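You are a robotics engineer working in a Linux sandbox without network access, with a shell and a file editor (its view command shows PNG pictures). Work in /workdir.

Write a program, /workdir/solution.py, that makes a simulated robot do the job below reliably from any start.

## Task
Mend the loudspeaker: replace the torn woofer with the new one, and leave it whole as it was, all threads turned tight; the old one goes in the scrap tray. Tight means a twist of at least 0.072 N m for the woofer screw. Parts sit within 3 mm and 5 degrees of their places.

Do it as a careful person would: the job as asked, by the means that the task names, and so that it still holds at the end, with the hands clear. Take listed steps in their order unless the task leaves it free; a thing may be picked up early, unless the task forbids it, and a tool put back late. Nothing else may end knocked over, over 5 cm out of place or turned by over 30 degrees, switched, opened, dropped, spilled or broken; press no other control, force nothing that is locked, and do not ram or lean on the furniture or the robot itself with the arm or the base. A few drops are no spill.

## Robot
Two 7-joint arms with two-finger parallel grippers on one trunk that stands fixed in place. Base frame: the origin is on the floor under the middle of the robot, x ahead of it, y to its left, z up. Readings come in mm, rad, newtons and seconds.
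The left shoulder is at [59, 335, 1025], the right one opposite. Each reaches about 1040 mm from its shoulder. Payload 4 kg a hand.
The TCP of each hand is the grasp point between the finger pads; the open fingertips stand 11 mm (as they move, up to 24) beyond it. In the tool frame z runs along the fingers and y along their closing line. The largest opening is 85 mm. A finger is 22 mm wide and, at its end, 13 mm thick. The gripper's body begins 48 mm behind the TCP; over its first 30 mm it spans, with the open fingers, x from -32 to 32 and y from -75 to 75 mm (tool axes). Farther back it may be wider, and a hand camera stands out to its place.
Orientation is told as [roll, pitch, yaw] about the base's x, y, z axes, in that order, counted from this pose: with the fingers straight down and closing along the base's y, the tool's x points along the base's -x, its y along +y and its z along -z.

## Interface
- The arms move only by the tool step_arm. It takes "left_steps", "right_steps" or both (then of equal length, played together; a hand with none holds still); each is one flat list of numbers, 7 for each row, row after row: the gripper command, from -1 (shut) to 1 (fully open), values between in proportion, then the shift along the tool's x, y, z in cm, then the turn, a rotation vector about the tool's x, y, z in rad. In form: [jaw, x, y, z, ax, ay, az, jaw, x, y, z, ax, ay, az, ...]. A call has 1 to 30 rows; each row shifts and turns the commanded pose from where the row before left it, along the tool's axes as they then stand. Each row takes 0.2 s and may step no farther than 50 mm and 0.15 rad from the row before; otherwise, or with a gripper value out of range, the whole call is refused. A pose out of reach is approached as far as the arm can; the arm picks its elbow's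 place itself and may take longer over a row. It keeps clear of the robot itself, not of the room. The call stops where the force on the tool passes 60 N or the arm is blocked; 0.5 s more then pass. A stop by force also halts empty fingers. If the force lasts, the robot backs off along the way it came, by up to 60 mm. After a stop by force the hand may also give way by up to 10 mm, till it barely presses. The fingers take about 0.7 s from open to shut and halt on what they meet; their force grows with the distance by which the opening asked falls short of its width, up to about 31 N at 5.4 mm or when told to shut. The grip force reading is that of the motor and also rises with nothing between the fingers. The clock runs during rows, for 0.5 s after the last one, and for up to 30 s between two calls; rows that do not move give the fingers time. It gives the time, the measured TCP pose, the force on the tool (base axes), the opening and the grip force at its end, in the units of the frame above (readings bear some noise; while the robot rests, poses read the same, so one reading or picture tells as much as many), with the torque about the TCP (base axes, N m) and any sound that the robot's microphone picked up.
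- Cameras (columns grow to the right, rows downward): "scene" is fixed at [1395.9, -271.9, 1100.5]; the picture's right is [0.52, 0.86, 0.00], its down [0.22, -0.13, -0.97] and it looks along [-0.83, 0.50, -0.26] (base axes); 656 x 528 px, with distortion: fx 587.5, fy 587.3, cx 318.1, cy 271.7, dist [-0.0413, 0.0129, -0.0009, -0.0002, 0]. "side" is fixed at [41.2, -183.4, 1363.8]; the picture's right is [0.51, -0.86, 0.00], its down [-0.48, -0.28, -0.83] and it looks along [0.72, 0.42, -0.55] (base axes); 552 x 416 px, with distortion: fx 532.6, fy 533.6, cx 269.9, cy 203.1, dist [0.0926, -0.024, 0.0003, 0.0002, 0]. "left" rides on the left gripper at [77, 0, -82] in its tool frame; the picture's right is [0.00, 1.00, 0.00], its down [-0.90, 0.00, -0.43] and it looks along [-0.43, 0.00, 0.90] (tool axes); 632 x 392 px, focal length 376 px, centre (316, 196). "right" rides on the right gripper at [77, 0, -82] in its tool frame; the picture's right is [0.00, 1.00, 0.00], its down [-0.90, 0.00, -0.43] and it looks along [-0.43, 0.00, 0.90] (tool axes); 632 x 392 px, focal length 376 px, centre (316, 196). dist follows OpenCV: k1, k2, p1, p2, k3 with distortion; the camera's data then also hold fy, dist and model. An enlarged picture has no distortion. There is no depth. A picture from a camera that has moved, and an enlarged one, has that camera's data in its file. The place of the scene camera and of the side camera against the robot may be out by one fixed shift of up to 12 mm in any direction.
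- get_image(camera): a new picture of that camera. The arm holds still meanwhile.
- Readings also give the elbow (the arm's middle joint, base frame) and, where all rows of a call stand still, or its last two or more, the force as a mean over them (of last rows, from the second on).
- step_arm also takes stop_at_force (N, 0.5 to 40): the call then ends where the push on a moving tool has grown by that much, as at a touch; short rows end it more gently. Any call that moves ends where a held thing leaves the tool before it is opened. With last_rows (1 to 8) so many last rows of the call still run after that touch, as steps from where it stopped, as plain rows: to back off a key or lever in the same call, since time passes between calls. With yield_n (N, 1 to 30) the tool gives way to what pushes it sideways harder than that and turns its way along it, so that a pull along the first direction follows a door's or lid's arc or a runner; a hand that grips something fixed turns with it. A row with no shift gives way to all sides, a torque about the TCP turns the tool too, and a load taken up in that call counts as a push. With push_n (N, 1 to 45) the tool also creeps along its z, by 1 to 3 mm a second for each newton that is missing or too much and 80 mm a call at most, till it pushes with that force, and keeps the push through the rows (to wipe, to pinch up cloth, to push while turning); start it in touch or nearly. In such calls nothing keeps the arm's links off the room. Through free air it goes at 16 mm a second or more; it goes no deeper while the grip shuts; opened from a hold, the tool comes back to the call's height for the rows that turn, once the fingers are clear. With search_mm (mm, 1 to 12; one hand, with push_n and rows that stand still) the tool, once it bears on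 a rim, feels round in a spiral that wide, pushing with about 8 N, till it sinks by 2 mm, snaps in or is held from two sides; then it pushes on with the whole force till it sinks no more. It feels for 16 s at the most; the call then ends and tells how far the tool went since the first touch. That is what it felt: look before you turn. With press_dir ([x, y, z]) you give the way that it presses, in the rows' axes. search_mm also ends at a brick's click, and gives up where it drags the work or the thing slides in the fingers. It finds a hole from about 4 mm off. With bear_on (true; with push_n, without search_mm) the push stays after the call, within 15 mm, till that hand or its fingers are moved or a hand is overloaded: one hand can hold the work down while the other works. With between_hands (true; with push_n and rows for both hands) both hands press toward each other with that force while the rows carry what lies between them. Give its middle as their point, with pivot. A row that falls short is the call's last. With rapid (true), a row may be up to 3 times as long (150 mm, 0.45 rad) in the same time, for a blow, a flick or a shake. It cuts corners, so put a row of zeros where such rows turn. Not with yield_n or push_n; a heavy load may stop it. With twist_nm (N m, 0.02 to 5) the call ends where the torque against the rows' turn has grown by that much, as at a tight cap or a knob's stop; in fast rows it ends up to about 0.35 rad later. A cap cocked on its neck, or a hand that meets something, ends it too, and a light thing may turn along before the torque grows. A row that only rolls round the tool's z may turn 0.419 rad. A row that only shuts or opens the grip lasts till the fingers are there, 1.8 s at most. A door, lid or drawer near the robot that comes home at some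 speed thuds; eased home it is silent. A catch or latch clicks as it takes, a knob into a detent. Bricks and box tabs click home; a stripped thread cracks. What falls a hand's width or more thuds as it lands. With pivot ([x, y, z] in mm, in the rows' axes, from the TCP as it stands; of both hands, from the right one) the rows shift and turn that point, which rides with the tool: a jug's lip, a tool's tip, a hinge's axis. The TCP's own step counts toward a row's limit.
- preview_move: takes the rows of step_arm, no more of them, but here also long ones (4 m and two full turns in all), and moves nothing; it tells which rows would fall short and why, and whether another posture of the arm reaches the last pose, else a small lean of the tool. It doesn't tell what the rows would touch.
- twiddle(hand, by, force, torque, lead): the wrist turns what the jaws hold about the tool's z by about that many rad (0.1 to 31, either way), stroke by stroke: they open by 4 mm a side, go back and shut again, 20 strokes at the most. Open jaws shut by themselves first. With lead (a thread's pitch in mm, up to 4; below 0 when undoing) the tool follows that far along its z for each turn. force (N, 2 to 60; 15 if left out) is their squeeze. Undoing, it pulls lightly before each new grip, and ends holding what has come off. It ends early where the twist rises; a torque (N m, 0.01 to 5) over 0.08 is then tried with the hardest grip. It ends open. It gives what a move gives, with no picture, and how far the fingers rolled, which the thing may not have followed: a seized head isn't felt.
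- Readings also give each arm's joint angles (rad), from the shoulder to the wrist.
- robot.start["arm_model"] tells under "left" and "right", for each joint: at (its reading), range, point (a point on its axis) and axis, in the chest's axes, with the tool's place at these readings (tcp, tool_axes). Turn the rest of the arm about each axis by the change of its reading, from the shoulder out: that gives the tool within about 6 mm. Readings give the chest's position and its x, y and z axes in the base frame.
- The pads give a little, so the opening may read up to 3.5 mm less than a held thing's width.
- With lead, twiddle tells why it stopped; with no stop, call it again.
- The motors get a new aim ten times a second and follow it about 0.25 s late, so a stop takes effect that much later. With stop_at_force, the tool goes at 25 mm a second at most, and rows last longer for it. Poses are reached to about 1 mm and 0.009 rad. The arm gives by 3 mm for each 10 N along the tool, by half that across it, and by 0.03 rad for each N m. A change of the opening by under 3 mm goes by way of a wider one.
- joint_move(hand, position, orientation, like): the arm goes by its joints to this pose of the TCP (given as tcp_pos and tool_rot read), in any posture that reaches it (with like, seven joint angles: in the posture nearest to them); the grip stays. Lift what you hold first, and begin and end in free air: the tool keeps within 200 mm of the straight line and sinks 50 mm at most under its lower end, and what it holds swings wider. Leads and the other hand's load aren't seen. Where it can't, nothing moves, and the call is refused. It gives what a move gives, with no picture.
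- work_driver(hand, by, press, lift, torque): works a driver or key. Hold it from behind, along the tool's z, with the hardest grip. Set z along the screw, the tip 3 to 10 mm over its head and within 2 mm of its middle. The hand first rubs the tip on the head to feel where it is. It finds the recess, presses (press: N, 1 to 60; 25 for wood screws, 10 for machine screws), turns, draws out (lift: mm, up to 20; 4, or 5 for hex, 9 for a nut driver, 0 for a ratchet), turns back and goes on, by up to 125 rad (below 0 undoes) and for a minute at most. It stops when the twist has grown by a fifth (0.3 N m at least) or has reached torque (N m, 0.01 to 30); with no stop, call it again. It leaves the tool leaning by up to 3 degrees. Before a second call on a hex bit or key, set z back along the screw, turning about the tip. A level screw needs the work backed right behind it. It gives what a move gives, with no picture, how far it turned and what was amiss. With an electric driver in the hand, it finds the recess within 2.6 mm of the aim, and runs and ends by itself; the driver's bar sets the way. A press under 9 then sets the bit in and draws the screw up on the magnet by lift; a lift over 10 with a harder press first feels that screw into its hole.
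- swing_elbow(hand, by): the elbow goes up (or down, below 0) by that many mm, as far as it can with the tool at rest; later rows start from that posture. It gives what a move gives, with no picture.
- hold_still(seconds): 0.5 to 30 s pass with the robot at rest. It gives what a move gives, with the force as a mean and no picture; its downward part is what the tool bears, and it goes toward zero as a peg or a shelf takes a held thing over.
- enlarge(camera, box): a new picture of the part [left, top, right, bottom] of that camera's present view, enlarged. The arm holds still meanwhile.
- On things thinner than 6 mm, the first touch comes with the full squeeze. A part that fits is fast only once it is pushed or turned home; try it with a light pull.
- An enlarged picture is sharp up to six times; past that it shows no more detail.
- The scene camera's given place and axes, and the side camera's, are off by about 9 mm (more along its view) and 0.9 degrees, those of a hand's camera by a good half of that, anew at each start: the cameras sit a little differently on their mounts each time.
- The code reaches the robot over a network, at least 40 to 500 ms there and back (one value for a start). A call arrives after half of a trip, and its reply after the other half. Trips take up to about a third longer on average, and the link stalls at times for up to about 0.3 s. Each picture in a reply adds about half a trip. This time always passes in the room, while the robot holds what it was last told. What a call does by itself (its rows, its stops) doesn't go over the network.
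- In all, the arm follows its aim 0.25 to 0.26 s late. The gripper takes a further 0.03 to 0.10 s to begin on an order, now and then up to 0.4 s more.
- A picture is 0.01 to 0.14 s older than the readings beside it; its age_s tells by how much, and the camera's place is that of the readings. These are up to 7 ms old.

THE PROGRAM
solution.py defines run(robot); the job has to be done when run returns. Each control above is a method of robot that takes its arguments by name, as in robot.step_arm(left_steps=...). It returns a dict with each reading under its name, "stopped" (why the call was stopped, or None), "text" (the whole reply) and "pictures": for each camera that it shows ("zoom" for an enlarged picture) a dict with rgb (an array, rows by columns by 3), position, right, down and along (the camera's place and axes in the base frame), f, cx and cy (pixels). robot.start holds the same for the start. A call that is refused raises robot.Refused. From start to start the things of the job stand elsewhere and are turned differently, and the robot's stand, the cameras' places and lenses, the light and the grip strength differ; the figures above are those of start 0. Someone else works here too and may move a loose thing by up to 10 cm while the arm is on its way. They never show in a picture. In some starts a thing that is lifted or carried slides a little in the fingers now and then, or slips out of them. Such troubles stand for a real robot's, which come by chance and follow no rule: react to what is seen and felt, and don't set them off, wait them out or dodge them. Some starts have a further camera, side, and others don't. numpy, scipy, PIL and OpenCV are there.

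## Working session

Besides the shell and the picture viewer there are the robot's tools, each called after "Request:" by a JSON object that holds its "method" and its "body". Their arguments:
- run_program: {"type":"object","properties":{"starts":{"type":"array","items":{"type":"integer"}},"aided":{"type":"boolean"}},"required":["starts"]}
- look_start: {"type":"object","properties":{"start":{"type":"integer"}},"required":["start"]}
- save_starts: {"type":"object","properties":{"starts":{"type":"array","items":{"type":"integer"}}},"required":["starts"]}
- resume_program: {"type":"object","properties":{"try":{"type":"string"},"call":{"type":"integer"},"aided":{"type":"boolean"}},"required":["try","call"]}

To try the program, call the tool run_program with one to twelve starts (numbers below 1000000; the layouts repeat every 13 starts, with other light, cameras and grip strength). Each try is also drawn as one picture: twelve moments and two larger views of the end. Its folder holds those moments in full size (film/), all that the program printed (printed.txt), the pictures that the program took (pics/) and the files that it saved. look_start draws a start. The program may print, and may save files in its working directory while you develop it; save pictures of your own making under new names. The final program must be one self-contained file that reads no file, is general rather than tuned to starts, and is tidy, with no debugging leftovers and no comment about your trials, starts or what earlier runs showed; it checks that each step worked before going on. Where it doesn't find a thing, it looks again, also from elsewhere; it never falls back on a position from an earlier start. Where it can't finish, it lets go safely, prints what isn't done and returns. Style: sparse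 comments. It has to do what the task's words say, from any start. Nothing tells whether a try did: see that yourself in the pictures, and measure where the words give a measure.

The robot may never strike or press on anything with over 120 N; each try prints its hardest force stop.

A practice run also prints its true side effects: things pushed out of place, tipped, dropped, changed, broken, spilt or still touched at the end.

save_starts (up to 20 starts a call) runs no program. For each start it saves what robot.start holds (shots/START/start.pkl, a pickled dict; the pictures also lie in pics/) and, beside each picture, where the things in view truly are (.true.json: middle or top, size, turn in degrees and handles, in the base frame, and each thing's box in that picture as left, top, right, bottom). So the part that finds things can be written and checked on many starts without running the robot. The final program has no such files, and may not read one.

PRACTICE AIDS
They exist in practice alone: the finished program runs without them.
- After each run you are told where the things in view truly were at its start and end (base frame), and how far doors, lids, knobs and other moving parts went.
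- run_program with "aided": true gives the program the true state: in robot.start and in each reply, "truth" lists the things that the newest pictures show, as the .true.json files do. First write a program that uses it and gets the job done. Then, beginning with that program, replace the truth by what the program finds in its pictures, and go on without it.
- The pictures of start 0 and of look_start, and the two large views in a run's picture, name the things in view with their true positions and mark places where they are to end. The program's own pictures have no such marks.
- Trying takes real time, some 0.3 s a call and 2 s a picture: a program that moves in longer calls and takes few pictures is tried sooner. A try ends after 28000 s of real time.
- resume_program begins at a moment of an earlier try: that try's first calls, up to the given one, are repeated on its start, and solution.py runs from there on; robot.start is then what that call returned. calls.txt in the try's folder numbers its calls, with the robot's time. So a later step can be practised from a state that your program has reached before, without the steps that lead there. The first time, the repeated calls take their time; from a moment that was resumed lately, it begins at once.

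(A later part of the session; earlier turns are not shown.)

Request:
{"method": "run_program", "body": {"starts": [13,14,15,16,17,18,19,20,21,22,24,25], "aided": true}}

```text
start 13: the program ran to its end; ended at 147 s after 95 calls; force stops 0; side effects: none; picture: runs/016_start13/film.png
truly, at the start (base frame, mm): spare loudspeaker middle [666.0, 184.0, 806.0], turned 2.0 degrees; new woofer middle [462.0, 99.0, 773.0], turned -99.0 degrees; woofer screw middle [630.0, 104.0, 867.0], turned 2.0 degrees; woofer screw middle [627.0, 182.0, 867.0], turned 2.0 degrees; woofer screw middle [708.0, 106.0, 867.0], turned 2.0 degrees; woofer screw middle [705.0, 184.0, 867.0], turned 2.0 degrees; torn woofer middle [667.0, 144.0, 853.0], turned 2.0 degrees; scrap tray top [885.0, 125.0, 744.0], turned 0.0 degrees; electric cross screwdriver middle [426.0, 289.0, 899.0], turned -8.0 degrees; cross screwdriver middle [509.0, 276.0, 841.0], turned -8.0 degrees; way bar (green end pushed in: it drives in; red: o middle [427.0, 293.0, 848.0], slid to -5.0 (shut -5.0, open 5.0); electric cross screwdriver shaft middle [426.0, 288.0, 795.0], turned to -0.0 degrees (shut 0.0, open 360.0); tool block middle [468.0, 282.0, 775.0], turned -8.0 degrees; leaflet middle [777.0, 476.0, 873.0], turned 5.0 degrees
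truly, at the end (base frame, mm): spare loudspeaker middle [666.0, 184.0, 806.0], turned 2.0 degrees; new woofer middle [463.0, 97.0, 773.0], turned -100.0 degrees; woofer screw middle [630.0, 104.0, 867.0], turned 2.0 degrees; woofer screw middle [627.0, 182.0, 867.0], turned 2.0 degrees; woofer screw middle [708.0, 106.0, 867.0], turned 2.0 degrees; woofer screw middle [705.0, 184.0, 867.0], turned 2.0 degrees; torn woofer middle [667.0, 144.0, 853.0], turned 2.0 degrees; scrap tray top [885.0, 125.0, 744.0], turned 0.0 degrees; cross screwdriver middle [508.0, 278.0, 841.0], turned -8.0 degrees; electric cross screwdriver middle [428.0, 289.0, 899.0], turned -8.0 degrees; way bar (green end pushed in: it drives in; red: o middle [428.0, 294.0, 848.0], slid to -5.0 (shut -5.0, open 5.0); tool block middle [467.0, 282.0, 775.0], turned -8.0 degrees; scrap tray middle [885.0, 125.0, 755.0], turned 0.0 degrees; screw stand middle [831.0, 318.0, 746.0], turned 5.0 degrees; leaflet middle [777.0, 476.0, 873.0], turned 5.0 degrees
truly, parts that move: way bar (green end pushed in: it drives in; red: o slides from -5 (shut) to 5 (open) mm: -5 at the start, -5 to -5 on the way, -5 at the end; electric cross screwdriver shaft turns from 0 (shut) to 360 (open) degrees: -0 at the start, -0.1 to 26.6 on the way, 26.6 at the end

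start 14: the program ran to its end; ended at 140 s after 98 calls; force stops 0; side effects: none; picture: runs/016_start14/film.png
truly, at the start (base frame, mm): spare loudspeaker middle [634.0, 93.0, 806.0], turned 2.0 degrees; new woofer middle [437.0, -4.0, 773.0], turned 90.0 degrees; woofer screw middle [597.0, 13.0, 867.0], turned 2.0 degrees; woofer screw middle [595.0, 91.0, 867.0], turned 2.0 degrees; woofer screw middle [675.0, 15.0, 867.0], turned 2.0 degrees; woofer screw middle [673.0, 93.0, 867.0], turned 2.0 degrees; torn woofer middle [635.0, 53.0, 853.0], turned 2.0 degrees; scrap tray top [835.0, 25.0, 744.0], turned 0.0 degrees; electric cross screwdriver middle [362.0, 232.0, 899.0], turned 5.0 degrees; cross screwdriver middle [445.0, 238.0, 841.0], turned 5.0 degrees; way bar (green end pushed in: it drives in; red: o middle [361.0, 237.0, 848.0], slid to -5.0 (shut -5.0, open 5.0); electric cross screwdriver shaft middle [362.0, 231.0, 795.0], turned to -0.0 degrees (shut 0.0, open 360.0); tool block middle [404.0, 235.0, 775.0], turned 5.0 degrees; leaflet middle [816.0, 370.0, 873.0], turned -6.0 degrees
truly, at the end (base frame, mm): spare loudspeaker middle [634.0, 93.0, 806.0], turned 2.0 degrees; new woofer middle [439.0, -4.0, 773.0], turned 91.0 degrees; woofer screw middle [597.0, 13.0, 867.0], turned 2.0 degrees; woofer screw middle [595.0, 91.0, 867.0], turned 2.0 degrees; woofer screw middle [675.0, 15.0, 867.0], turned 2.0 degrees; woofer screw middle [673.0, 93.0, 867.0], turned 2.0 degrees; torn woofer middle [635.0, 53.0, 853.0], turned 2.0 degrees; scrap tray top [835.0, 25.0, 744.0], turned 0.0 degrees; cross screwdriver middle [445.0, 238.0, 841.0], turned 5.0 degrees; electric cross screwdriver middle [362.0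, 232.0, 899.0], turned 5.0 degrees; scrap tray middle [835.0, 25.0, 755.0], turned 0.0 degrees; way bar (green end pushed in: it drives in; red: o middle [362.0, 237.0, 848.0], slid to -5.0 (shut -5.0, open 5.0); tool block middle [404.0, 235.0, 775.0], turned 5.0 degrees; electric cross screwdriver shaft middle [362.0, 231.0, 795.0], turned to 19.0 degrees (shut 0.0, open 360.0); screw stand middle [855.0, 183.0, 746.0], turned -7.0 degrees; leaflet middle [816.0, 370.0, 873.0], turned -6.0 degrees
truly, parts that move: way bar (green end pushed in: it drives in; red: o slides from -5 (shut) to 5 (open) mm: -5 at the start, -5 to -5 on the way, -5 at the end; electric cross screwdriver shaft turns from 0 (shut) to 360 (open) degrees: -0 at the start, -0 to 19 on the way, 19 at the end

start 15: the program ran to its end; ended at 138 s after 101 calls; force stops 0; side effects: none; picture: runs/016_start15/film.png
truly, at the start (base frame, mm): spare loudspeaker middle [627.0, 62.0, 806.0], turned 3.0 degrees; new woofer middle [450.0, 13.0, 773.0], turned 150.0 degrees; woofer screw middle [593.0, -19.0, 867.0], turned 3.0 degrees; woofer screw middle [589.0, 58.0, 867.0], turned 3.0 degrees; woofer screw middle [671.0, -15.0, 867.0], turned 3.0 degrees; woofer screw middle [666.0, 63.0, 867.0], turned 3.0 degrees; torn woofer middle [630.0, 22.0, 853.0], turned 3.0 degrees; scrap tray top [835.0, 25.0, 744.0], turned 0.0 degrees; cross screwdriver middle [423.0, 211.0, 841.0], turned 34.0 degrees; electric cross screwdriver middle [353.0, 166.0, 899.0], turned 34.0 degrees; way bar (green end pushed in: it drives in; red: o middle [350.0, 169.0, 848.0], slid to -5.0 (shut -5.0, open 5.0); tool block middle [388.0, 188.0, 775.0], turned 34.0 degrees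; electric cross screwdriver shaft middle [353.0, 165.0, 795.0], turned to -0.0 degrees (shut 0.0, open 360.0)
truly, at the end (base frame, mm): spare loudspeaker middle [627.0, 62.0, 806.0], turned 3.0 degrees; new woofer middle [451.0, 12.0, 773.0], turned 151.0 degrees; woofer screw middle [593.0, -19.0, 867.0], turned 3.0 degrees; woofer screw middle [589.0, 58.0, 867.0], turned 3.0 degrees; woofer screw middle [671.0, -15.0, 867.0], turned 3.0 degrees; woofer screw middle [666.0, 63.0, 867.0], turned 3.0 degrees; torn woofer middle [630.0, 22.0, 853.0], turned 3.0 degrees; scrap tray top [835.0, 25.0, 744.0], turned 0.0 degrees; cross screwdriver middle [422.0, 212.0, 841.0], turned 34.0 degrees; electric cross screwdriver middle [350.0, 165.0, 899.0], turned 35.0 degrees; way bar (green end pushed in: it drives in; red: o middle [348.0, 169.0, 848.0], slid to -5.0 (shut -5.0, open 5.0); scrap tray middle [835.0, 25.0, 755.0], turned 0.0 degrees; tool block middle [388.0, 188.0, 775.0], turned 34.0 degrees; screw stand middle [867.0, 182.0, 746.0], turned 4.0 degrees
truly, parts that move: way bar (green end pushed in: it drives in; red: o slides from -5 (shut) to 5 (open) mm: -5 at the start, -5 to -5 on the way, -5 at the end; electric cross screwdriver shaft turns from 0 (shut) to 360 (open) degrees: -0 at the start, -0 to 18.6 on the way, 18.4 at the end

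start 16: the program ran to its end; ended at 161 s after 102 calls; force stops 0; side effects: none; picture: runs/016_start16/film.png
truly, at the start (base frame, mm): spare loudspeaker middle [682.0, 142.0, 806.0], turned 0.0 degrees; new woofer middle [503.0, 65.0, 773.0], turned -152.0 degrees; woofer screw middle [643.0, 63.0, 867.0], turned 0.0 degrees; woofer screw middle [643.0, 141.0, 867.0], turned 0.0 degrees; woofer screw middle [721.0, 63.0, 867.0], turned 0.0 degrees; woofer screw middle [721.0, 141.0, 867.0], turned 0.0 degrees; torn woofer middle [682.0, 102.0, 853.0], turned 0.0 degrees; scrap tray top [885.0, 75.0, 744.0], turned 0.0 degrees; electric cross screwdriver middle [439.0, 231.0, 899.0], turned 22.0 degrees; way bar (green end pushed in: it drives in; red: o middle [438.0, 236.0, 848.0], slid to -5.0 (shut -5.0, open 5.0); cross screwdriver middle [517.0, 261.0, 841.0], turned 22.0 degrees; tool block middle [479.0, 246.0, 775.0], turned 22.0 degrees
truly, at the end (base frame, mm): spare loudspeaker middle [682.0, 142.0, 806.0], turned 0.0 degrees; new woofer middle [502.0, 64.0, 773.0], turned -151.0 degrees; woofer screw middle [643.0, 63.0, 867.0], turned 0.0 degrees; woofer screw middle [643.0, 141.0, 867.0], turned 0.0 degrees; woofer screw middle [721.0, 63.0, 867.0], turned 0.0 degrees; woofer screw middle [721.0, 141.0, 867.0], turned 0.0 degrees; torn woofer middle [682.0, 102.0, 853.0], turned 0.0 degrees; scrap tray top [885.0, 75.0, 744.0], turned 0.0 degrees; cross screwdriver middle [517.0, 261.0, 841.0], turned 22.0 degrees; electric cross screwdriver middle [441.0, 233.0, 899.0], turned 25.0 degrees; way bar (green end pushed in: it drives in; red: o middle [438.0, 236.0, 848.0], slid to -5.0 (shut -5.0, open 5.0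); tool block middle [479.0, 246.0, 775.0], turned 22.0 degrees; scrap tray middle [885.0, 75.0, 755.0], turned 0.0 degrees; screw stand middle [904.0, 243.0, 746.0], turned 24.0 degrees; leaflet middle [826.0, 439.0, 873.0], turned 6.0 degrees
truly, parts that move: way bar (green end pushed in: it drives in; red: o slides from -5 (shut) to 5 (open) mm: -5 at the start, -5 to -5 on the way, -5 at the end; electric cross screwdriver shaft turns from 0 (shut) to 360 (open) degrees: -0 at the start, -0.2 to -0 on the way, -0.2 at the end

start 17: the program ran to its end; ended at 136 s after 99 calls; force stops 0; side effects: none; picture: runs/016_start17/film.png
truly, at the start (base frame, mm): spare loudspeaker middle [633.0, 41.0, 806.0], turned -9.0 degrees; new woofer middle [409.0, -37.0, 773.0], turned -136.0 degrees; woofer screw middle [581.0, -30.0, 867.0], turned -9.0 degrees; woofer screw middle [594.0, 47.0, 867.0], turned -9.0 degrees; woofer screw middle [658.0, -43.0, 867.0], turned -9.0 degrees; woofer screw middle [671.0, 34.0, 867.0], turned -9.0 degrees; torn woofer middle [626.0, 2.0, 853.0], turned -9.0 degrees; scrap tray top [835.0, -25.0, 744.0], turned 0.0 degrees; electric cross screwdriver middle [380.0, 166.0, 899.0], turned -2.0 degrees; cross screwdriver middle [463.0, 162.0, 841.0], turned -2.0 degrees; way bar (green end pushed in: it drives in; red: o middle [380.0, 171.0, 848.0], slid to -5.0 (shut -5.0, open 5.0); electric cross screwdriver shaft middle [380.0, 165.0, 795.0], turned to -0.0 degrees (shut 0.0, open 360.0); tool block middle [422.0, 163.0, 775.0], turned -2.0 degrees
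truly, at the end (base frame, mm): spare loudspeaker middle [633.0, 41.0, 806.0], turned -9.0 degrees; new woofer middle [407.0, -38.0, 773.0], turned -135.0 degrees; woofer screw middle [581.0, -30.0, 867.0], turned -9.0 degrees; woofer screw middle [594.0, 47.0, 867.0], turned -9.0 degrees; woofer screw middle [658.0, -43.0, 867.0], turned -9.0 degrees; woofer screw middle [671.0, 34.0, 867.0], turned -9.0 degrees; torn woofer middle [626.0, 2.0, 853.0], turned -9.0 degrees; scrap tray top [835.0, -25.0, 744.0], turned 0.0 degrees; cross screwdriver middle [463.0, 160.0, 841.0], turned -2.0 degrees; electric cross screwdriver middle [381.0, 167.0, 899.0], turned -2.0 degrees; way bar (green end pushed in: it drives in; red: o middle [381.0, 171.0, 848.0], slid to -5.0 (shut -5.0, open 5.0); tool block middle [422.0, 163.0, 775.0], turned -2.0 degrees; screw stand middle [807.0, 106.0, 746.0], turned -2.0 degrees; scrap tray middle [835.0, -25.0, 755.0], turned 0.0 degrees; electric cross screwdriver shaft middle [379.0, 165.0, 795.0], turned to 30.0 degrees (shut 0.0, open 360.0)
truly, parts that move: way bar (green end pushed in: it drives in; red: o slides from -5 (shut) to 5 (open) mm: -5 at the start, -5 to -5 on the way, -5 at the end; electric cross screwdriver shaft turns from 0 (shut) to 360 (open) degrees: -0 at the start, -0 to 30.1 on the way, 30 at the end

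start 18: the program ran to its end; ended at 122 s after 91 calls; force stops 0; side effects: none; picture: runs/016_start18/film.png
truly, at the start (base frame, mm): spare loudspeaker middle [567.0, -24.0, 806.0], turned -2.0 degrees; new woofer middle [325.0, -67.0, 773.0], turned -56.0 degrees; woofer screw middle [526.0, -102.0, 867.0], turned -2.0 degrees; woofer screw middle [528.0, -24.0, 867.0], turned -2.0 degrees; woofer screw middle [604.0, -105.0, 867.0], turned -2.0 degrees; woofer screw middle [606.0, -27.0, 867.0], turned -2.0 degrees; torn woofer middle [566.0, -64.0, 853.0], turned -2.0 degrees; scrap tray top [785.0, -75.0, 744.0], turned 0.0 degrees; electric cross screwdriver middle [302.0, 128.0, 899.0], turned -22.0 degrees; cross screwdriver middle [379.0, 96.0, 841.0], turned -22.0 degrees; way bar (green end pushed in: it drives in; red: o middle [304.0, 133.0, 848.0], slid to -5.0 (shut -5.0, open 5.0); electric cross screwdriver shaft middle [302.0, 128.0, 795.0], turned to -0.0 degrees (shut 0.0, open 360.0); tool block middle [341.0, 112.0, 775.0], turned -22.0 degrees; leaflet middle [692.0, 236.0, 873.0], turned -7.0 degrees
truly, at the end (base frame, mm): spare loudspeaker middle [567.0, -24.0, 806.0], turned -2.0 degrees; new woofer middle [292.0, -131.0, 773.0], turned -62.0 degrees; woofer screw middle [526.0, -102.0, 867.0], turned -2.0 degrees; woofer screw middle [528.0, -24.0, 867.0], turned -2.0 degrees; woofer screw middle [604.0, -105.0, 867.0], turned -2.0 degrees; woofer screw middle [606.0, -27.0, 867.0], turned -2.0 degrees; torn woofer middle [566.0, -64.0, 853.0], turned -2.0 degrees; scrap tray top [785.0, -75.0, 744.0], turned 0.0 degrees; cross screwdriver middle [379.0, 97.0, 841.0], turned -22.0 degrees;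 electric cross screwdriver middle [304.0, 127.0, 899.0], turned -22.0 degrees; way bar (green end pushed in: it drives in; red: o middle [305.0, 132.0, 848.0], slid to -5.0 (shut -5.0, open 5.0); scrap tray middle [785.0, -75.0, 755.0], turned 0.0 degrees; tool block middle [341.0, 112.0, 775.0], turned -22.0 degrees; leaflet middle [692.0, 236.0, 873.0], turned -7.0 degrees; screw stand middle [776.0, 64.0, 746.0], turned 0.0 degrees; electric cross screwdriver shaft middle [302.0, 128.0, 795.0], turned to -0.0 degrees (shut 0.0, open 360.0)
truly, parts that move: way bar (green end pushed in: it drives in; red: o slides from -5 (shut) to 5 (open) mm: -5 at the start, -5 to -5 on the way, -5 at the end; electric cross screwdriver shaft turns from 0 (shut) to 360 (open) degrees: -0 at the start, -0 to -0 on the way, -0 at the end

start 19: the program ran to its end; ended at 121 s after 99 calls; force stops 0; side effects: none; picture: runs/016_start19/film.png
truly, at the start (base frame, mm): spare loudspeaker middle [639.0, 80.0, 806.0], turned 0.0 degrees; new woofer middle [441.0, 21.0, 773.0], turned -177.0 degrees; woofer screw middle [600.0, 1.0, 867.0], turned 0.0 degrees; woofer screw middle [600.0, 79.0, 867.0], turned 0.0 degrees; woofer screw middle [678.0, 1.0, 867.0], turned 0.0 degrees; woofer screw middle [678.0, 79.0, 867.0], turned 0.0 degrees; torn woofer middle [639.0, 40.0, 853.0], turned 0.0 degrees; scrap tray top [835.0, 25.0, 744.0], turned 0.0 degrees; electric cross screwdriver middle [379.0, 214.0, 899.0], turned -16.0 degrees; cross screwdriver middle [459.0, 191.0, 841.0], turned -16.0 degrees; way bar (green end pushed in: it drives in; red: o middle [380.0, 219.0, 848.0], slid to -5.0 (shut -5.0, open 5.0); electric cross screwdriver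 shaft middle [378.0, 214.0, 795.0], turned to -0.0 degrees (shut 0.0, open 360.0); tool block middle [419.0, 202.0, 775.0], turned -16.0 degrees
truly, at the end (base frame, mm): spare loudspeaker middle [639.0, 80.0, 806.0], turned 0.0 degrees; new woofer middle [440.0, 20.0, 773.0], turned -176.0 degrees; woofer screw middle [600.0, 1.0, 867.0], turned 0.0 degrees; woofer screw middle [600.0, 79.0, 867.0], turned 0.0 degrees; woofer screw middle [678.0, 1.0, 867.0], turned 0.0 degrees; woofer screw middle [678.0, 79.0, 867.0], turned 0.0 degrees; torn woofer middle [639.0, 40.0, 853.0], turned 0.0 degrees; scrap tray top [835.0, 25.0, 744.0], turned 0.0 degrees; cross screwdriver middle [459.0, 191.0, 841.0], turned -16.0 degrees; electric cross screwdriver middle [375.0, 212.0, 899.0], turned -15.0 degrees; way bar (green end pushed in: it drives in; red: o middle [378.0, 218.0, 849.0], slid to -5.0 (shut -5.0, open 5.0); scrap tray middle [835.0, 25.0, 755.0], turned 0.0 degrees; tool block middle [419.0, 202.0, 775.0], turned -16.0 degrees; electric cross screwdriver shaft middle [378.0, 213.0, 795.0], turned to -0.1 degrees (shut 0.0, open 360.0); screw stand middle [828.0, 234.0, 746.0], turned 18.0 degrees; leaflet middle [730.0, 419.0, 873.0], turned -9.0 degrees
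truly, parts that move: way bar (green end pushed in: it drives in; red: o slides from -5 (shut) to 5 (open) mm: -5 at the start, -5 to -5 on the way, -5 at the end; electric cross screwdriver shaft turns from 0 (shut) to 360 (open) degrees: -0 at the start, -0.1 to -0 on the way, -0.1 at the end

start 20: the program ran to its end; ended at 139 s after 99 calls; force stops 0; side effects: none; picture: runs/016_start20/film.png
truly, at the start (base frame, mm): spare loudspeaker middle [628.0, 111.0, 806.0], turned -5.0 degrees; new woofer middle [397.0, 51.0, 773.0], turned -85.0 degrees; woofer screw middle [583.0, 35.0, 867.0], turned -5.0 degrees; woofer screw middle [589.0, 113.0, 867.0], turned -5.0 degrees; woofer screw middle [660.0, 29.0, 867.0], turned -5.0 degrees; woofer screw middle [667.0, 107.0, 867.0], turned -5.0 degrees; torn woofer middle [625.0, 71.0, 853.0], turned -5.0 degrees; scrap tray top [835.0, 75.0, 744.0], turned 0.0 degrees; electric cross screwdriver middle [362.0, 248.0, 899.0], turned -14.0 degrees; cross screwdriver middle [443.0, 227.0, 841.0], turned -14.0 degrees; way bar (green end pushed in: it drives in; red: o middle [363.0, 252.0, 848.0], slid to -5.0 (shut -5.0, open 5.0); electric cross screwdriver shaft middle [362.0, 247.0, 795.0], turned to -0.0 degrees (shut 0.0, open 360.0); tool block middle [403.0, 237.0, 775.0], turned -14.0 degrees; leaflet middle [762.0, 408.0, 873.0], turned -7.0 degrees
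truly, at the end (base frame, mm): spare loudspeaker middle [628.0, 111.0, 806.0], turned -5.0 degrees; new woofer middle [397.0, 51.0, 773.0], turned -84.0 degrees; woofer screw middle [583.0, 35.0, 867.0], turned -5.0 degrees; woofer screw middle [589.0, 113.0, 867.0], turned -5.0 degrees; woofer screw middle [660.0, 29.0, 867.0], turned -5.0 degrees; woofer screw middle [667.0, 107.0, 867.0], turned -5.0 degrees; torn woofer middle [625.0, 71.0, 853.0], turned -5.0 degrees; scrap tray top [835.0, 75.0, 744.0], turned 0.0 degrees; cross screwdriver middle [443.0, 226.0, 841.0], turned -14.0 degrees; electric cross screwdriver middle [364.0, 248.0, 899.0], turned -14.0 degrees; way bar (green end pushed in: it drives in; red: o middle [364.0, 253.0, 848.0], slid to -5.0 (shut -5.0, open 5.0); scrap tray middle [835.0, 75.0, 755.0], turned 0.0 degrees; tool block middle [403.0, 237.0, 775.0], turned -14.0 degrees; electric cross screwdriver shaft middle [363.0, 248.0, 795.0], turned to 16.7 degrees (shut 0.0, open 360.0); screw stand middle [837.0, 228.0, 746.0], turned -7.0 degrees; leaflet middle [762.0, 408.0, 873.0], turned -7.0 degrees
truly, parts that move: way bar (green end pushed in: it drives in; red: o slides from -5 (shut) to 5 (open) mm: -5 at the start, -5 to -5 on the way, -5 at the end; electric cross screwdriver shaft turns from 0 (shut) to 360 (open) degrees: -0 at the start, -0 to 16.7 on the way, 16.7 at the end

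start 21: the program ran to its end; ended at 150 s after 100 calls; force stops 0; side effects: none; picture: runs/016_start21/film.png
truly, at the start (base frame, mm): spare loudspeaker middle [634.0, 77.0, 806.0], turned -10.0 degrees; new woofer middle [408.0, 4.0, 773.0], turned 174.0 degrees; woofer screw middle [583.0, 6.0, 867.0], turned -10.0 degrees; woofer screw middle [596.0, 82.0, 867.0], turned -10.0 degrees; woofer screw middle [660.0, -8.0, 867.0], turned -10.0 degrees; woofer screw middle [673.0, 69.0, 867.0], turned -10.0 degrees; torn woofer middle [628.0, 37.0, 853.0], turned -10.0 degrees; scrap tray top [835.0, 25.0, 744.0], turned 0.0 degrees; electric cross screwdriver middle [376.0, 206.0, 899.0], turned 26.0 degrees; cross screwdriver middle [451.0, 242.0, 841.0], turned 26.0 degrees; way bar (green end pushed in: it drives in; red: o middle [374.0, 210.0, 848.0], slid to -5.0 (shut -5.0, open 5.0); electric cross screwdriver shaft middle [376.0, 205.0, 795.0], turned to -0.0 degrees (shut 0.0, open 360.0); tool block middle [414.0, 224.0, 775.0], turned 26.0 degrees
truly, at the end (base frame, mm): spare loudspeaker middle [634.0, 77.0, 806.0], turned -10.0 degrees; new woofer middle [408.0, 4.0, 773.0], turned 175.0 degrees; woofer screw middle [583.0, 6.0, 867.0], turned -10.0 degrees; woofer screw middle [596.0, 82.0, 867.0], turned -10.0 degrees; woofer screw middle [660.0, -8.0, 867.0], turned -10.0 degrees; woofer screw middle [673.0, 69.0, 867.0], turned -10.0 degrees; torn woofer middle [628.0, 37.0, 853.0], turned -10.0 degrees; scrap tray top [835.0, 25.0, 744.0], turned 0.0 degrees; cross screwdriver middle [452.0, 241.0, 841.0], turned 26.0 degrees; electric cross screwdriver middle [377.0, 207.0, 899.0], turned 26.0 degrees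; way bar (green end pushed in: it drives in; red: o middle [375.0, 211.0, 848.0], slid to -5.0 (shut -5.0, open 5.0); scrap tray middle [835.0, 25.0, 755.0], turned 0.0 degrees; screw stand middle [816.0, 147.0, 746.0], turned 4.0 degrees; tool block middle [414.0, 224.0, 775.0], turned 26.0 degrees; electric cross screwdriver shaft middle [376.0, 206.0, 795.0], turned to 34.6 degrees (shut 0.0, open 360.0); leaflet middle [758.0, 353.0, 873.0], turned -8.0 degrees
truly, parts that move: way bar (green end pushed in: it drives in; red: o slides from -5 (shut) to 5 (open) mm: -5 at the start, -5 to -5 on the way, -5 at the end; electric cross screwdriver shaft turns from 0 (shut) to 360 (open) degrees: -0 at the start, -0.7 to 34.6 on the way, 34.6 at the end

start 22: the program ran to its end; ended at 126 s after 97 calls; force stops 0; side effects: none; picture: runs/016_start22/film.png
truly, at the start (base frame, mm): spare loudspeaker middle [640.0, 227.0, 806.0], turned -5.0 degrees; new woofer middle [401.0, 87.0, 773.0], turned 69.0 degrees; woofer screw middle [594.0, 151.0, 867.0], turned -5.0 degrees; woofer screw middle [601.0, 229.0, 867.0], turned -5.0 degrees; woofer screw middle [672.0, 144.0, 867.0], turned -5.0 degrees; woofer screw middle [679.0, 222.0, 867.0], turned -5.0 degrees; torn woofer middle [637.0, 187.0, 853.0], turned -5.0 degrees; scrap tray top [835.0, 125.0, 744.0], turned 0.0 degrees; electric cross screwdriver middle [346.0, 206.0, 899.0], turned -1.0 degrees; cross screwdriver middle [429.0, 204.0, 841.0], turned -1.0 degrees; way bar (green end pushed in: it drives in; red: o middle [345.0, 211.0, 848.0], slid to -5.0 (shut -5.0, open 5.0); electric cross screwdriver shaft middle [345.0, 205.0, 795.0], turned to -0.0 degrees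 (shut 0.0, open 360.0); tool block middle [388.0, 204.0, 775.0], turned -1.0 degrees; leaflet middle [672.0, 508.0, 873.0], turned 11.0 degrees
truly, at the end (base frame, mm): spare loudspeaker middle [640.0, 227.0, 806.0], turned -5.0 degrees; new woofer middle [401.0, 85.0, 773.0], turned 69.0 degrees; woofer screw middle [594.0, 151.0, 867.0], turned -5.0 degrees; woofer screw middle [601.0, 229.0, 867.0], turned -5.0 degrees; woofer screw middle [672.0, 144.0, 867.0], turned -5.0 degrees; woofer screw middle [679.0, 222.0, 867.0], turned -5.0 degrees; torn woofer middle [637.0, 187.0, 853.0], turned -5.0 degrees; scrap tray top [835.0, 125.0, 744.0], turned 0.0 degrees; cross screwdriver middle [430.0, 205.0, 841.0], turned -1.0 degrees; electric cross screwdriver middle [348.0, 206.0, 899.0], turned -1.0 degrees; tool block middle [388.0, 204.0, 775.0], turned -1.0 degrees; screw stand middle [802.0, 282.0, 746.0], turned 12.0 degrees; scrap tray middle [835.0, 125.0, 755.0], turned 0.0 degrees; electric cross screwdriver shaft middle [345.0, 205.0, 795.0], turned to 12.6 degrees (shut 0.0, open 360.0); leaflet middle [672.0, 508.0, 873.0], turned 11.0 degrees
truly, parts that move: way bar (green end pushed in: it drives in; red: o slides from -5 (shut) to 5 (open) mm: -5 at the start, -5 to -5 on the way, -5 at the end; electric cross screwdriver shaft turns from 0 (shut) to 360 (open) degrees: -0 at the start, -0.1 to 12.7 on the way, 12.6 at the end

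start 24: the program ran to its end; ended at 129 s after 103 calls; force stops 0; side effects: none; picture: runs/016_start24/film.png
truly, at the start (base frame, mm): spare loudspeaker middle [646.0, 46.0, 806.0], turned 6.0 degrees; new woofer middle [379.0, -31.0, 773.0], turned 40.0 degrees; woofer screw middle [615.0, -37.0, 867.0], turned 6.0 degrees; woofer screw middle [607.0, 41.0, 867.0], turned 6.0 degrees; woofer screw middle [693.0, -28.0, 867.0], turned 6.0 degrees; woofer screw middle [685.0, 49.0, 867.0], turned 6.0 degrees; torn woofer middle [650.0, 6.0, 853.0], turned 6.0 degrees; scrap tray top [835.0, 25.0, 744.0], turned 0.0 degrees; electric cross screwdriver middle [350.0, 110.0, 899.0], turned 25.0 degrees; cross screwdriver middle [426.0, 144.0, 841.0], turned 25.0 degrees; way bar (green end pushed in: it drives in; red: o middle [348.0, 114.0, 848.0], slid to -5.0 (shut -5.0, open 5.0); electric cross screwdriver shaft middle [351.0, 109.0, 795.0], turned to -0.0 degrees (shut 0.0, open 360.0); tool block middle [389.0, 127.0, 775.0], turned 25.0 degrees
truly, at the end (base frame, mm): spare loudspeaker middle [646.0, 46.0, 806.0], turned 6.0 degrees; new woofer middle [381.0, -34.0, 773.0], turned 40.0 degrees; woofer screw middle [615.0, -37.0, 867.0], turned 6.0 degrees; woofer screw middle [607.0, 41.0, 867.0], turned 6.0 degrees; woofer screw middle [693.0, -28.0, 867.0], turned 6.0 degrees; woofer screw middle [685.0, 49.0, 867.0], turned 6.0 degrees; torn woofer middle [650.0, 6.0, 853.0], turned 6.0 degrees; scrap tray top [835.0, 25.0, 744.0], turned 0.0 degrees; cross screwdriver middle [427.0, 143.0, 841.0], turned 26.0 degrees; electric cross screwdriver middle [350.0, 110.0, 899.0], turned 26.0 degrees; scrap tray middle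 [835.0, 25.0, 755.0], turned 0.0 degrees; way bar (green end pushed in: it drives in; red: o middle [349.0, 114.0, 848.0], slid to -5.0 (shut -5.0, open 5.0); tool block middle [390.0, 126.0, 775.0], turned 26.0 degrees; electric cross screwdriver shaft middle [351.0, 108.0, 795.0], turned to 22.0 degrees (shut 0.0, open 360.0); screw stand middle [859.0, 157.0, 746.0], turned 2.0 degrees; leaflet middle [728.0, 390.0, 873.0], turned -18.0 degrees
truly, parts that move: way bar (green end pushed in: it drives in; red: o slides from -5 (shut) to 5 (open) mm: -5 at the start, -5 to -5 on the way, -5 at the end; electric cross screwdriver shaft turns from 0 (shut) to 360 (open) degrees: -0 at the start, -0.1 to 22 on the way, 22 at the end

start 25: the program ran to its end; ended at 72 s after 84 calls; force stops 0; side effects: none; picture: runs/016_start25/film.png
truly, at the start (base frame, mm): spare loudspeaker middle [646.0, 226.0, 806.0], turned -5.0 degrees; new woofer middle [409.0, 104.0, 773.0], turned -173.0 degrees; woofer screw middle [600.0, 150.0, 867.0], turned -5.0 degrees; woofer screw middle [607.0, 228.0, 867.0], turned -5.0 degrees; woofer screw middle [677.0, 143.0, 867.0], turned -5.0 degrees; woofer screw middle [684.0, 221.0, 867.0], turned -5.0 degrees; torn woofer middle [642.0, 186.0, 853.0], turned -5.0 degrees; scrap tray top [835.0, 125.0, 744.0], turned 0.0 degrees; electric cross screwdriver middle [353.0, 263.0, 899.0], turned 15.0 degrees; cross screwdriver middle [434.0, 284.0, 841.0], turned 15.0 degrees; way bar (green end pushed in: it drives in; red: o middle [352.0, 268.0, 848.0], slid to -5.0 (shut -5.0, open 5.0); electric cross screwdriver shaft middle [353.0, 262.0, 795.0], turned to -0.0 degrees (shut 0.0, open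 360.0); tool block middle [394.0, 273.0, 775.0], turned 15.0 degrees
truly, at the end (base frame, mm): spare loudspeaker middle [646.0, 226.0, 806.0], turned -5.0 degrees; new woofer middle [409.0, 104.0, 773.0], turned -173.0 degrees; woofer screw middle [600.0, 150.0, 867.0], turned -5.0 degrees; woofer screw middle [607.0, 228.0, 867.0], turned -5.0 degrees; woofer screw middle [677.0, 143.0, 867.0], turned -5.0 degrees; woofer screw middle [684.0, 221.0, 867.0], turned -5.0 degrees; torn woofer middle [642.0, 186.0, 853.0], turned -5.0 degrees; scrap tray top [835.0, 125.0, 744.0], turned 0.0 degrees; cross screwdriver middle [434.0, 284.0, 841.0], turned 15.0 degrees; electric cross screwdriver middle [353.0, 263.0, 899.0], turned 15.0 degrees; way bar (green end pushed in: it drives in; red: o middle [352.0, 268.0, 848.0], slid to -5.0 (shut -5.0, open 5.0); tool block middle [394.0, 273.0, 775.0], turned 15.0 degrees; scrap tray middle [835.0, 125.0, 755.0], turned 0.0 degrees; leaflet middle [770.0, 472.0, 873.0], turned -3.0 degrees; screw stand middle [861.0, 295.0, 746.0], turned 16.0 degrees
truly, parts that move: way bar (green end pushed in: it drives in; red: o slides from -5 (shut) to 5 (open) mm: -5 at the start, -5 to -5 on the way, -5 at the end; electric cross screwdriver shaft turns from 0 (shut) to 360 (open) degrees: -0 at the start, -0 to -0 on the way, -0 at the end
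```

```bash
cd /workdir; for r in 13 18 25; do echo == $r; cat runs/016_start$r/log.txt | cut -c1-150 | grep -v "^    \(cal\|over\|took\|drv\|end\)\|^pregrasp\|^gripped\|^lifted\|^above"; done; grep -h '!' runs/016_start{14,15,16,17,19,20,21,22,24}/log.txt | cut -c1-200
```

```text
== 13
    start 0.0 ('new w', [462.0, 99.0, 773.0], -99.0) ('spare', [666.0, 184.0, 806.0], 2.0) ('tool ', [468.0, 282.0, 775.0], -8.0) ('elect', [426.0, 28
    high 35.2 ('new w', [462.0, 99.0, 773.0], -99.0) ('spare', [666.0, 184.0, 806.0], 2.0) ('tool ', [468.0, 282.0, 775.0], -8.0) ('elect', [426.0, 28
    pre 38.2 ('new w', [462.0, 99.0, 773.0], -99.0) ('spare', [666.0, 184.0, 806.0], 2.0) ('tool ', [468.0, 282.0, 775.0], -8.0) ('elect', [426.0, 289
at [-0.12150537  0.33844437  0.23943111] [-0.1 -0.1  0.6]
plug 45.1 [-4.4  0.2 39.7] 0 yaw -99.0 w 19.8 31.7 F [-1.3 -0.2  0.3]
up30 47.2 [-4.1  0.3 39.4] 0 yaw -99.0 w 19.8 31.7 F [ 0.5 -1.  -4.4]
up180 50.0 [-4.2 -0.3 39.2] 0 yaw -99.0 w 19.8 31.9 F [ 0.5 -0.1 -4. ]
overspk 53.3 [-4.1  0.2 39.3] 1 yaw -87.0 w 19.8 32.0 F [ 0.1 -0.2 -3.8]
back 58.0 [-3.7  0.3 39.2] 0 yaw -100.0 w 19.8 32.2 F [-0.3 -0.2 -3.9]
down 60.8 [-4.1 -0.1 38.7] 0 yaw -100.0 w 19.8 32.2 F [-0.6  0.7 -2.2]
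left 64.3 [-29.5  -0.3 135.6] 0 yaw -100.0 w 33.8 0.0 F [ 0.2 -0.3  0.2]
    high 66.9 ('new w', [463.0, 98.0, 773.0], -100.0) ('spare', [666.0, 184.0, 806.0], 2.0) ('tool ', [468.0, 282.0, 775.0], -8.0) ('elect', [426.0, 2
    pre 69.9 ('new w', [463.0, 98.0, 773.0], -100.0) ('spare', [666.0, 184.0, 806.0], 2.0) ('tool ', [468.0, 282.0, 775.0], -8.0) ('elect', [426.0, 28
at [-0.05196794  0.57252401  0.45094453] [ 0.7 -0.4  0.1]
plug 75.4 [-5.3  0.3 43.1] 0 yaw -100.0 w 19.5 31.4 F [-0.1 -0.5  0.5]
up30 77.5 [-5.   0.1 42.8] 0 yaw -100.0 w 19.5 31.6 F [-0.4  0.1 -4. ]
up180 80.3 [-5.6 -0.  42.2] 0 yaw -100.0 w 19.5 31.3 F [ 0.4  0.1 -2.8]
overspk 83.6 [-5.9  0.4 42.3] 0 yaw -87.0 w 19.5 32.5 F [-0.3 -0.4 -3.9]
back 88.3 [-4.6  0.  42.3] 0 yaw -100.0 w 19.5 31.7 F [-0.1 -0.5 -4.3]
down 91.0 [-5.4  0.1 41.9] 0 yaw -100.0 w 19.5 31.7 F [ 0.  -0.3 -2.4]
left 94.6 [-29.8   0.6 138.8] 0 yaw -100.0 w 34.1 0.1 F [0.2 0.  0.1]
grip tip [ 83.3   1.  188.7] [-0.4  -0.01 -0.91] 42.1
lift tip [8.440e+01 1.000e-01 1.913e+02] [-0.4  -0.01 -0.92] 42.1
  ! 77 ['left hand out of reach, approached as far as the arm can: row 4 (row 4: joint 6 at its end (1 is at the shoulder); short by 27.0 mm and 0.0 r
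hi tip [ 83.6   0.6 190.8] [-0.39  0.   -0.92] 42.1
held tip [8.290e+01 1.000e-01 1.912e+02] [-0.39  0.   -0.92] 42.1
held tip [ 83.6   0.2 192. ] [-0.4   0.   -0.92] 42.1
stow tip [ 83.2   0.2 191.1] [-0.4   0.   -0.92] 42.1
stow tip [ 83.6   0.5 191.2] [-0.4   0.   -0.92] 42.1
in 89 135.2 [426.3 289.4 954.8] F [-0.2 -0.4 -3.1] w 42.1 el [ 288.3  366.3 1379.5] q [-0.13  0.58 -0.4   1.51  0.17  1.52 -0.16]
[424.798603  288.7030014 746.1      ]
[428.0, 289.0, 899.0] 2 [467.0, 282.0, 775.0]
== 18
    start 0.0 ('new w', [325.0, -67.0, 773.0], -56.0) ('spare', [567.0, -24.0, 806.0], -2.0) ('tool ', [341.0, 112.0, 775.0], -22.0) ('elect', [302.0,
    high 30.3 ('new w', [325.0, -67.0, 773.0], -56.0) ('spare', [567.0, -24.0, 806.0], -2.0) ('tool ', [341.0, 112.0, 775.0], -22.0) ('elect', [302.0,
    pre 32.7 ('new w', [325.0, -67.0, 773.0], -56.0) ('spare', [567.0, -24.0, 806.0], -2.0) ('tool ', [341.0, 112.0, 775.0], -22.0) ('elect', [302.0, 
at [-0.06906383  1.02451546  0.33951615] [0.2 3.6 7.1]
plug 38.8 [26.9 57.1 42.9] 9 yaw -62.0 w 0.1 26.6 F [-0.4 -1.1  1.6]
up30 40.6 [21.7 61.1 74.8] 0 yaw -63.0 w 0.1 26.7 F [ 0.  -0.9  0.8]
lost 43.6 [ -4.3  61.5 171.8] 0 yaw -63.0 w 60.4 0.1 F [-0.2 -0.8  0.2]
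    high 45.8 ('new w', [292.0, -129.0, 773.0], -63.0) ('spare', [567.0, -24.0, 806.0], -2.0) ('tool ', [341.0, 112.0, 775.0], -22.0) ('elect', [302.0
    pre 48.3 ('new w', [292.0, -129.0, 773.0], -63.0) ('spare', [567.0, -24.0, 806.0], -2.0) ('tool ', [341.0, 112.0, 775.0], -22.0) ('elect', [302.0,
at [0.07528323 0.71668025 0.55081704] [ 0.1  0.4 -0.5]
plug 54.3 [-5.9 -0.2 42.7] 0 yaw -63.0 w 20.2 32.9 F [ 0.4  0.1 -0.2]
up30 56.0 [-5.   0.8 42.5] 0 yaw -63.0 w 20.2 32.5 F [-1.   0.2 -4.3]
up180 58.4 [-4.8  0.4 42.4] 0 yaw -63.0 w 20.2 32.2 F [-0.4 -0.5 -4.7]
overspk 61.9 [-6.  -0.  42.5] 0 yaw -37.0 w 20.2 32.3 F [-0.1 -0.1 -4.2]
back 66.9 [-5.6 -0.8 42.5] 0 yaw -62.0 w 20.2 32.4 F [-0.3  0.3 -3.4]
down 69.2 [-4.9  0.3 42.2] 0 yaw -62.0 w 20.2 33.0 F [-0.7  0.  -3. ]
left 72.2 [-29.9  -1.1 141.2] 0 yaw -62.0 w 34.2 0.1 F [-0.4  0.3 -0.2]
grip tip [ 82.6   1.6 189. ] [-0.4   0.   -0.92] 41.8
lift tip [ 83.    1.  193.4] [-0.39 -0.   -0.92] 41.8
hi tip [ 82.9   1.3 193. ] [-0.4  -0.   -0.92] 41.8
held tip [ 83.    1.5 192.3] [-0.39 -0.   -0.92] 41.8
held tip [ 83.1   1.6 192.8] [-0.4  -0.01 -0.92] 41.8
stow tip [ 83.1   1.6 192.8] [-0.4  -0.01 -0.92] 41.8
stow tip [ 82.9   1.2 193.6] [-0.39 -0.01 -0.92] 41.8
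in 85 111.9 [305.1 127.3 961.4] F [-0.2  0.4 -2.4] w 41.8 el [ 295.1  336.8 1375.3] q [ 0.    0.61 -0.95  1.68  0.26  1.47 -0.64]
[301.29778799 127.09607863 750.79714722]
[304.0, 127.0, 899.0] 1 [341.0, 112.0, 775.0]
== 25
    start 0.0 ('new w', [409.0, 104.0, 773.0], -173.0) ('spare', [646.0, 226.0, 806.0], -5.0) ('tool ', [394.0, 273.0, 775.0], 15.0) ('elect', [353.0,
  ! 2 ['left hand out of reach, approached as far as the arm can: row 8 (row 8: joint 6, 7 at its end (1 is at the shoulder); short by 6.0 mm and 0.0 
  ! 10 ['left hand out of reach, approached as far as the arm can: row 4 (row 4: joint 6, 7 at its end (1 is at the shoulder); short by 9.0 mm and 0.0
  ! 12 ['left hand out of reach, approached as far as the arm can: row 1 (row 1: joint 6, 7 at its end (1 is at the shoulder); short by 4.0 mm and 0.0
  ! 14 ['left hand out of reach, approached as far as the arm can: row 1 (row 1: joint 6, 7 at its end (1 is at the shoulder); short by 4.0 mm and 0.0
  ! 16 ['left hand out of reach, approached as far as the arm can: row 1 (row 1: joint 6, 7 at its end (1 is at the shoulder); short by 4.0 mm and 0.0
  ! 18 ['left hand out of reach, approached as far as the arm can: row 1 (row 1: joint 6, 7 at its end (1 is at the shoulder); short by 3.0 mm and 0.1
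  ! 20 ['left hand out of reach, approached as far as the arm can: row 1 (row 1: joint 6, 7 at its end (1 is at the shoulder); short by 5.0 mm and 0.1
  ! 22 ['left hand out of reach, approached as far as the arm can: row 3 (row 3: joint 6, 7 at its end (1 is at the shoulder); short by 9.0 mm and 0.1
    high 20.1 ('new w', [409.0, 104.0, 773.0], -173.0) ('spare', [646.0, 226.0, 806.0], -5.0) ('tool ', [394.0, 273.0, 775.0], 15.0) ('elect', [353.0,
  ! 25 ['left hand out of reach, approached as far as the arm can: row 1 (row 1: joint 6, 7 at its end (1 is at the shoulder); short by 12.0 mm and 0.
    pre 21.9 ('new w', [409.0, 104.0, 773.0], -173.0) ('spare', [646.0, 226.0, 806.0], -5.0) ('tool ', [394.0, 273.0, 775.0], 15.0) ('elect', [353.0, 
  ! 27 ['left hand out of reach, approached as far as the arm can: row 1 (row 1: joint 6, 7 at its end (1 is at the shoulder); short by 12.0 mm and 0.
  ! 28 ['left hand out of reach, approached as far as the arm can: row 1 (row 1: joint 6, 7 at its end (1 is at the shoulder); short by 11.0 mm and 0.
  ! 29 ['left hand out of reach, approached as far as the arm can: row 1 (row 1: joint 6, 7 at its end (1 is at the shoulder); short by 13.0 mm and 0.
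at [-36.301687   152.45507625 227.41826324] [0.2 0.4 0.9]
plug 26.6 [  69.7 -168.1  249.3] 0 yaw -173.0 w 0.0 23.9 F [-0.7  0.9 -0.1]
  ! 32 ['left hand out of reach, approached as far as the arm can: row 1 (row 1: joint 6, 7 at its end (1 is at the shoulder); short by 6.0 mm and 0.0
up30 27.6 [  69.6 -170.1  253.5] 0 yaw -173.0 w 0.0 24.3 F [-0.2 -0.5  0.7]
  ! 35 ['left hand out of reach, approached as far as the arm can: row 1 (row 1: joint 6, 7 at its end (1 is at the shoulder); short by 30.0 mm and 0.
lost 30.2 [  69.1 -171.5  257.5] 0 yaw -173.0 w 60.1 0.0 F [-0.5 -0.3  0.3]
  ! 37 ['left hand out of reach, approached as far as the arm can: row 2 (row 2: joint 6, 7 at its end (1 is at the shoulder); short by 10.0 mm and 0.
    high 31.5 ('new w', [409.0, 104.0, 773.0], -173.0) ('spare', [646.0, 226.0, 806.0], -5.0) ('tool ', [394.0, 273.0, 775.0], 15.0) ('elect', [353.0,
  ! 40 ['left hand out of reach, approached as far as the arm can: row 1 (row 1: joint 6, 7 at its end (1 is at the shoulder); short by 13.0 mm and 0.
    pre 32.9 ('new w', [409.0, 104.0, 773.0], -173.0) ('spare', [646.0, 226.0, 806.0], -5.0) ('tool ', [394.0, 273.0, 775.0], 15.0) ('elect', [353.0, 
  ! 42 ['left hand out of reach, approached as far as the arm can: row 1 (row 1: joint 6, 7 at its end (1 is at the shoulder); short by 12.0 mm and 0.
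  ! 43 ['left hand out of reach, approached as far as the arm can: row 1 (row 1: joint 6, 7 at its end (1 is at the shoulder); short by 13.0 mm and 0.
  ! 44 ['left hand out of reach, approached as far as the arm can: row 1 (row 1: joint 6, 7 at its end (1 is at the shoulder); short by 13.0 mm and 0.
at [-38.97548177 154.84287669 225.40441683] [-0.2  0.4  0.3]
plug 37.5 [  77.8 -163.3  253.4] 0 yaw -173.0 w 0.1 24.8 F [-0.5  0.9  0.2]
  ! 47 ['left hand out of reach, approached as far as the arm can: row 1 (row 1: joint 6, 7 at its end (1 is at the shoulder); short by 6.0 mm and 0.0
up30 38.6 [  76.6 -164.6  256.7] 0 yaw -173.0 w 0.1 25.0 F [ 1.   0.5 -0.1]
  ! 50 ['left hand out of reach, approached as far as the arm can: row 1 (row 1: joint 6, 7 at its end (1 is at the shoulder); short by 30.0 mm and 0.
lost 41.1 [  77.2 -165.3  261.2] 0 yaw -173.0 w 60.5 0.1 F [-0.7 -0.6  0.3]
  ! 52 ['left hand out of reach, approached as far as the arm can: row 1 (row 1: joint 6, 7 at its end (1 is at the shoulder); short by 27.0 mm and 0.
  ! 54 ['left hand out of reach, approached as far as the arm can: row 1 (row 1: joint 6, 7 at its end (1 is at the shoulder); short by 1.0 mm and 0.1
  ! 56 ['left hand out of reach, approached as far as the arm can: row 1 (row 1: joint 6, 7 at its end (1 is at the shoulder); short by 1.0 mm and 0.1
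  ! 57 ['left hand out of reach, approached as far as the arm can: row 1 (row 1: joint 6, 7 at its end (1 is at the shoulder); short by 4.0 mm and 0.1
  ! 58 ['left hand out of reach, approached as far as the arm can: row 1 (row 1: joint 6, 7 at its end (1 is at the shoulder); short by 5.0 mm and 0.1
grip tip [-16.  -36.3 302.9] [ 0.08  0.17 -0.98] 0.0
  ! 61 ['left hand out of reach, approached as far as the arm can: row 1 (row 1: joint 6, 7 at its end (1 is at the shoulder); short by 9.0 mm and 0.0
lift tip [-13.8 -36.6 308.8] [ 0.07  0.16 -0.98] 0.0
  ! 63 ['left hand out of reach, approached as far as the arm can: row 1 (row 1: joint 6, 7 at its end (1 is at the shoulder); short by 29.0 mm and 0.
hi tip [-14.3 -37.9 311.5] [ 0.07  0.16 -0.98] 0.0
held tip [278.4  70.8 403.9] [-0.41  0.01 -0.91] 0.0
held tip [340.1 142.6 377.2] [-0.41  0.01 -0.91] 0.0
stow tip [340.1 142.6 377.2] [-0.41  0.01 -0.91] 0.0
  ! 72 ['left hand out of reach, approached as far as the arm can: row 2 (row 2: joint 6, 7 at its end (1 is at the shoulder); short by 10.0 mm and 0.
stow tip [293.7 172.5 399.2] [-0.37 -0.04 -0.93] 0.0
  ! 74 ['left hand out of reach, approached as far as the arm can: row 1 (row 1: joint 6, 7 at its end (1 is at the shoulder); short by 12.0 mm and 0.
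  ! 75 ['left hand out of reach, approached as far as the arm can: row 1 (row 1: joint 6, 7 at its end (1 is at the shoulder); short by 12.0 mm and 0.
  ! 76 ['left hand out of reach, approached as far as the arm can: row 1 (row 1: joint 6, 7 at its end (1 is at the shoulder); short by 11.0 mm and 0.
  ! 77 ['left hand out of reach, approached as far as the arm can: row 1 (row 1: joint 6, 7 at its end (1 is at the shoulder); short by 12.0 mm and 0.
in 78 65.3 [ 510.2  170.  1157.7] F [ 0.4  1.9 -0.1] w 0.0 el [ 175.6    9.1 1274.8] q [ 1.27  0.93  2.21  1.42 -1.04  1.81 -3.  ]
[343.36045634 252.269355   667.05427252]
[353.0, 263.0, 899.0] 0 [394.0, 273.0, 775.0]
  ! 78 ['left hand out of reach, approached as far as the arm can: row 4 (row 4: joint 6 at its end (1 is at the shoulder); short by 5.0 mm and 0.0 rad)']
  ! 79 ['left hand out of reach, approached as far as the arm can: row 1 (row 1: joint 6 at its end (1 is at the shoulder); short by 10.0 mm and 0.105 rad)']
  ! 78 ['left hand out of reach, approached as far as the arm can: row 4 (row 4: joint 6 at its end (1 is at the shoulder); short by 13.0 mm and 0.0 rad)']
  ! 78 ['left hand out of reach, approached as far as the arm can: row 4 (row 4: joint 6 at its end (1 is at the shoulder); short by 7.0 mm and 0.0 rad)']
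  ! 85 ['left hand out of reach, approached as far as the arm can: row 3 (row 3: joint 4 at its end (1 is at the shoulder); short by 13.0 mm and 0.0 rad)']
```

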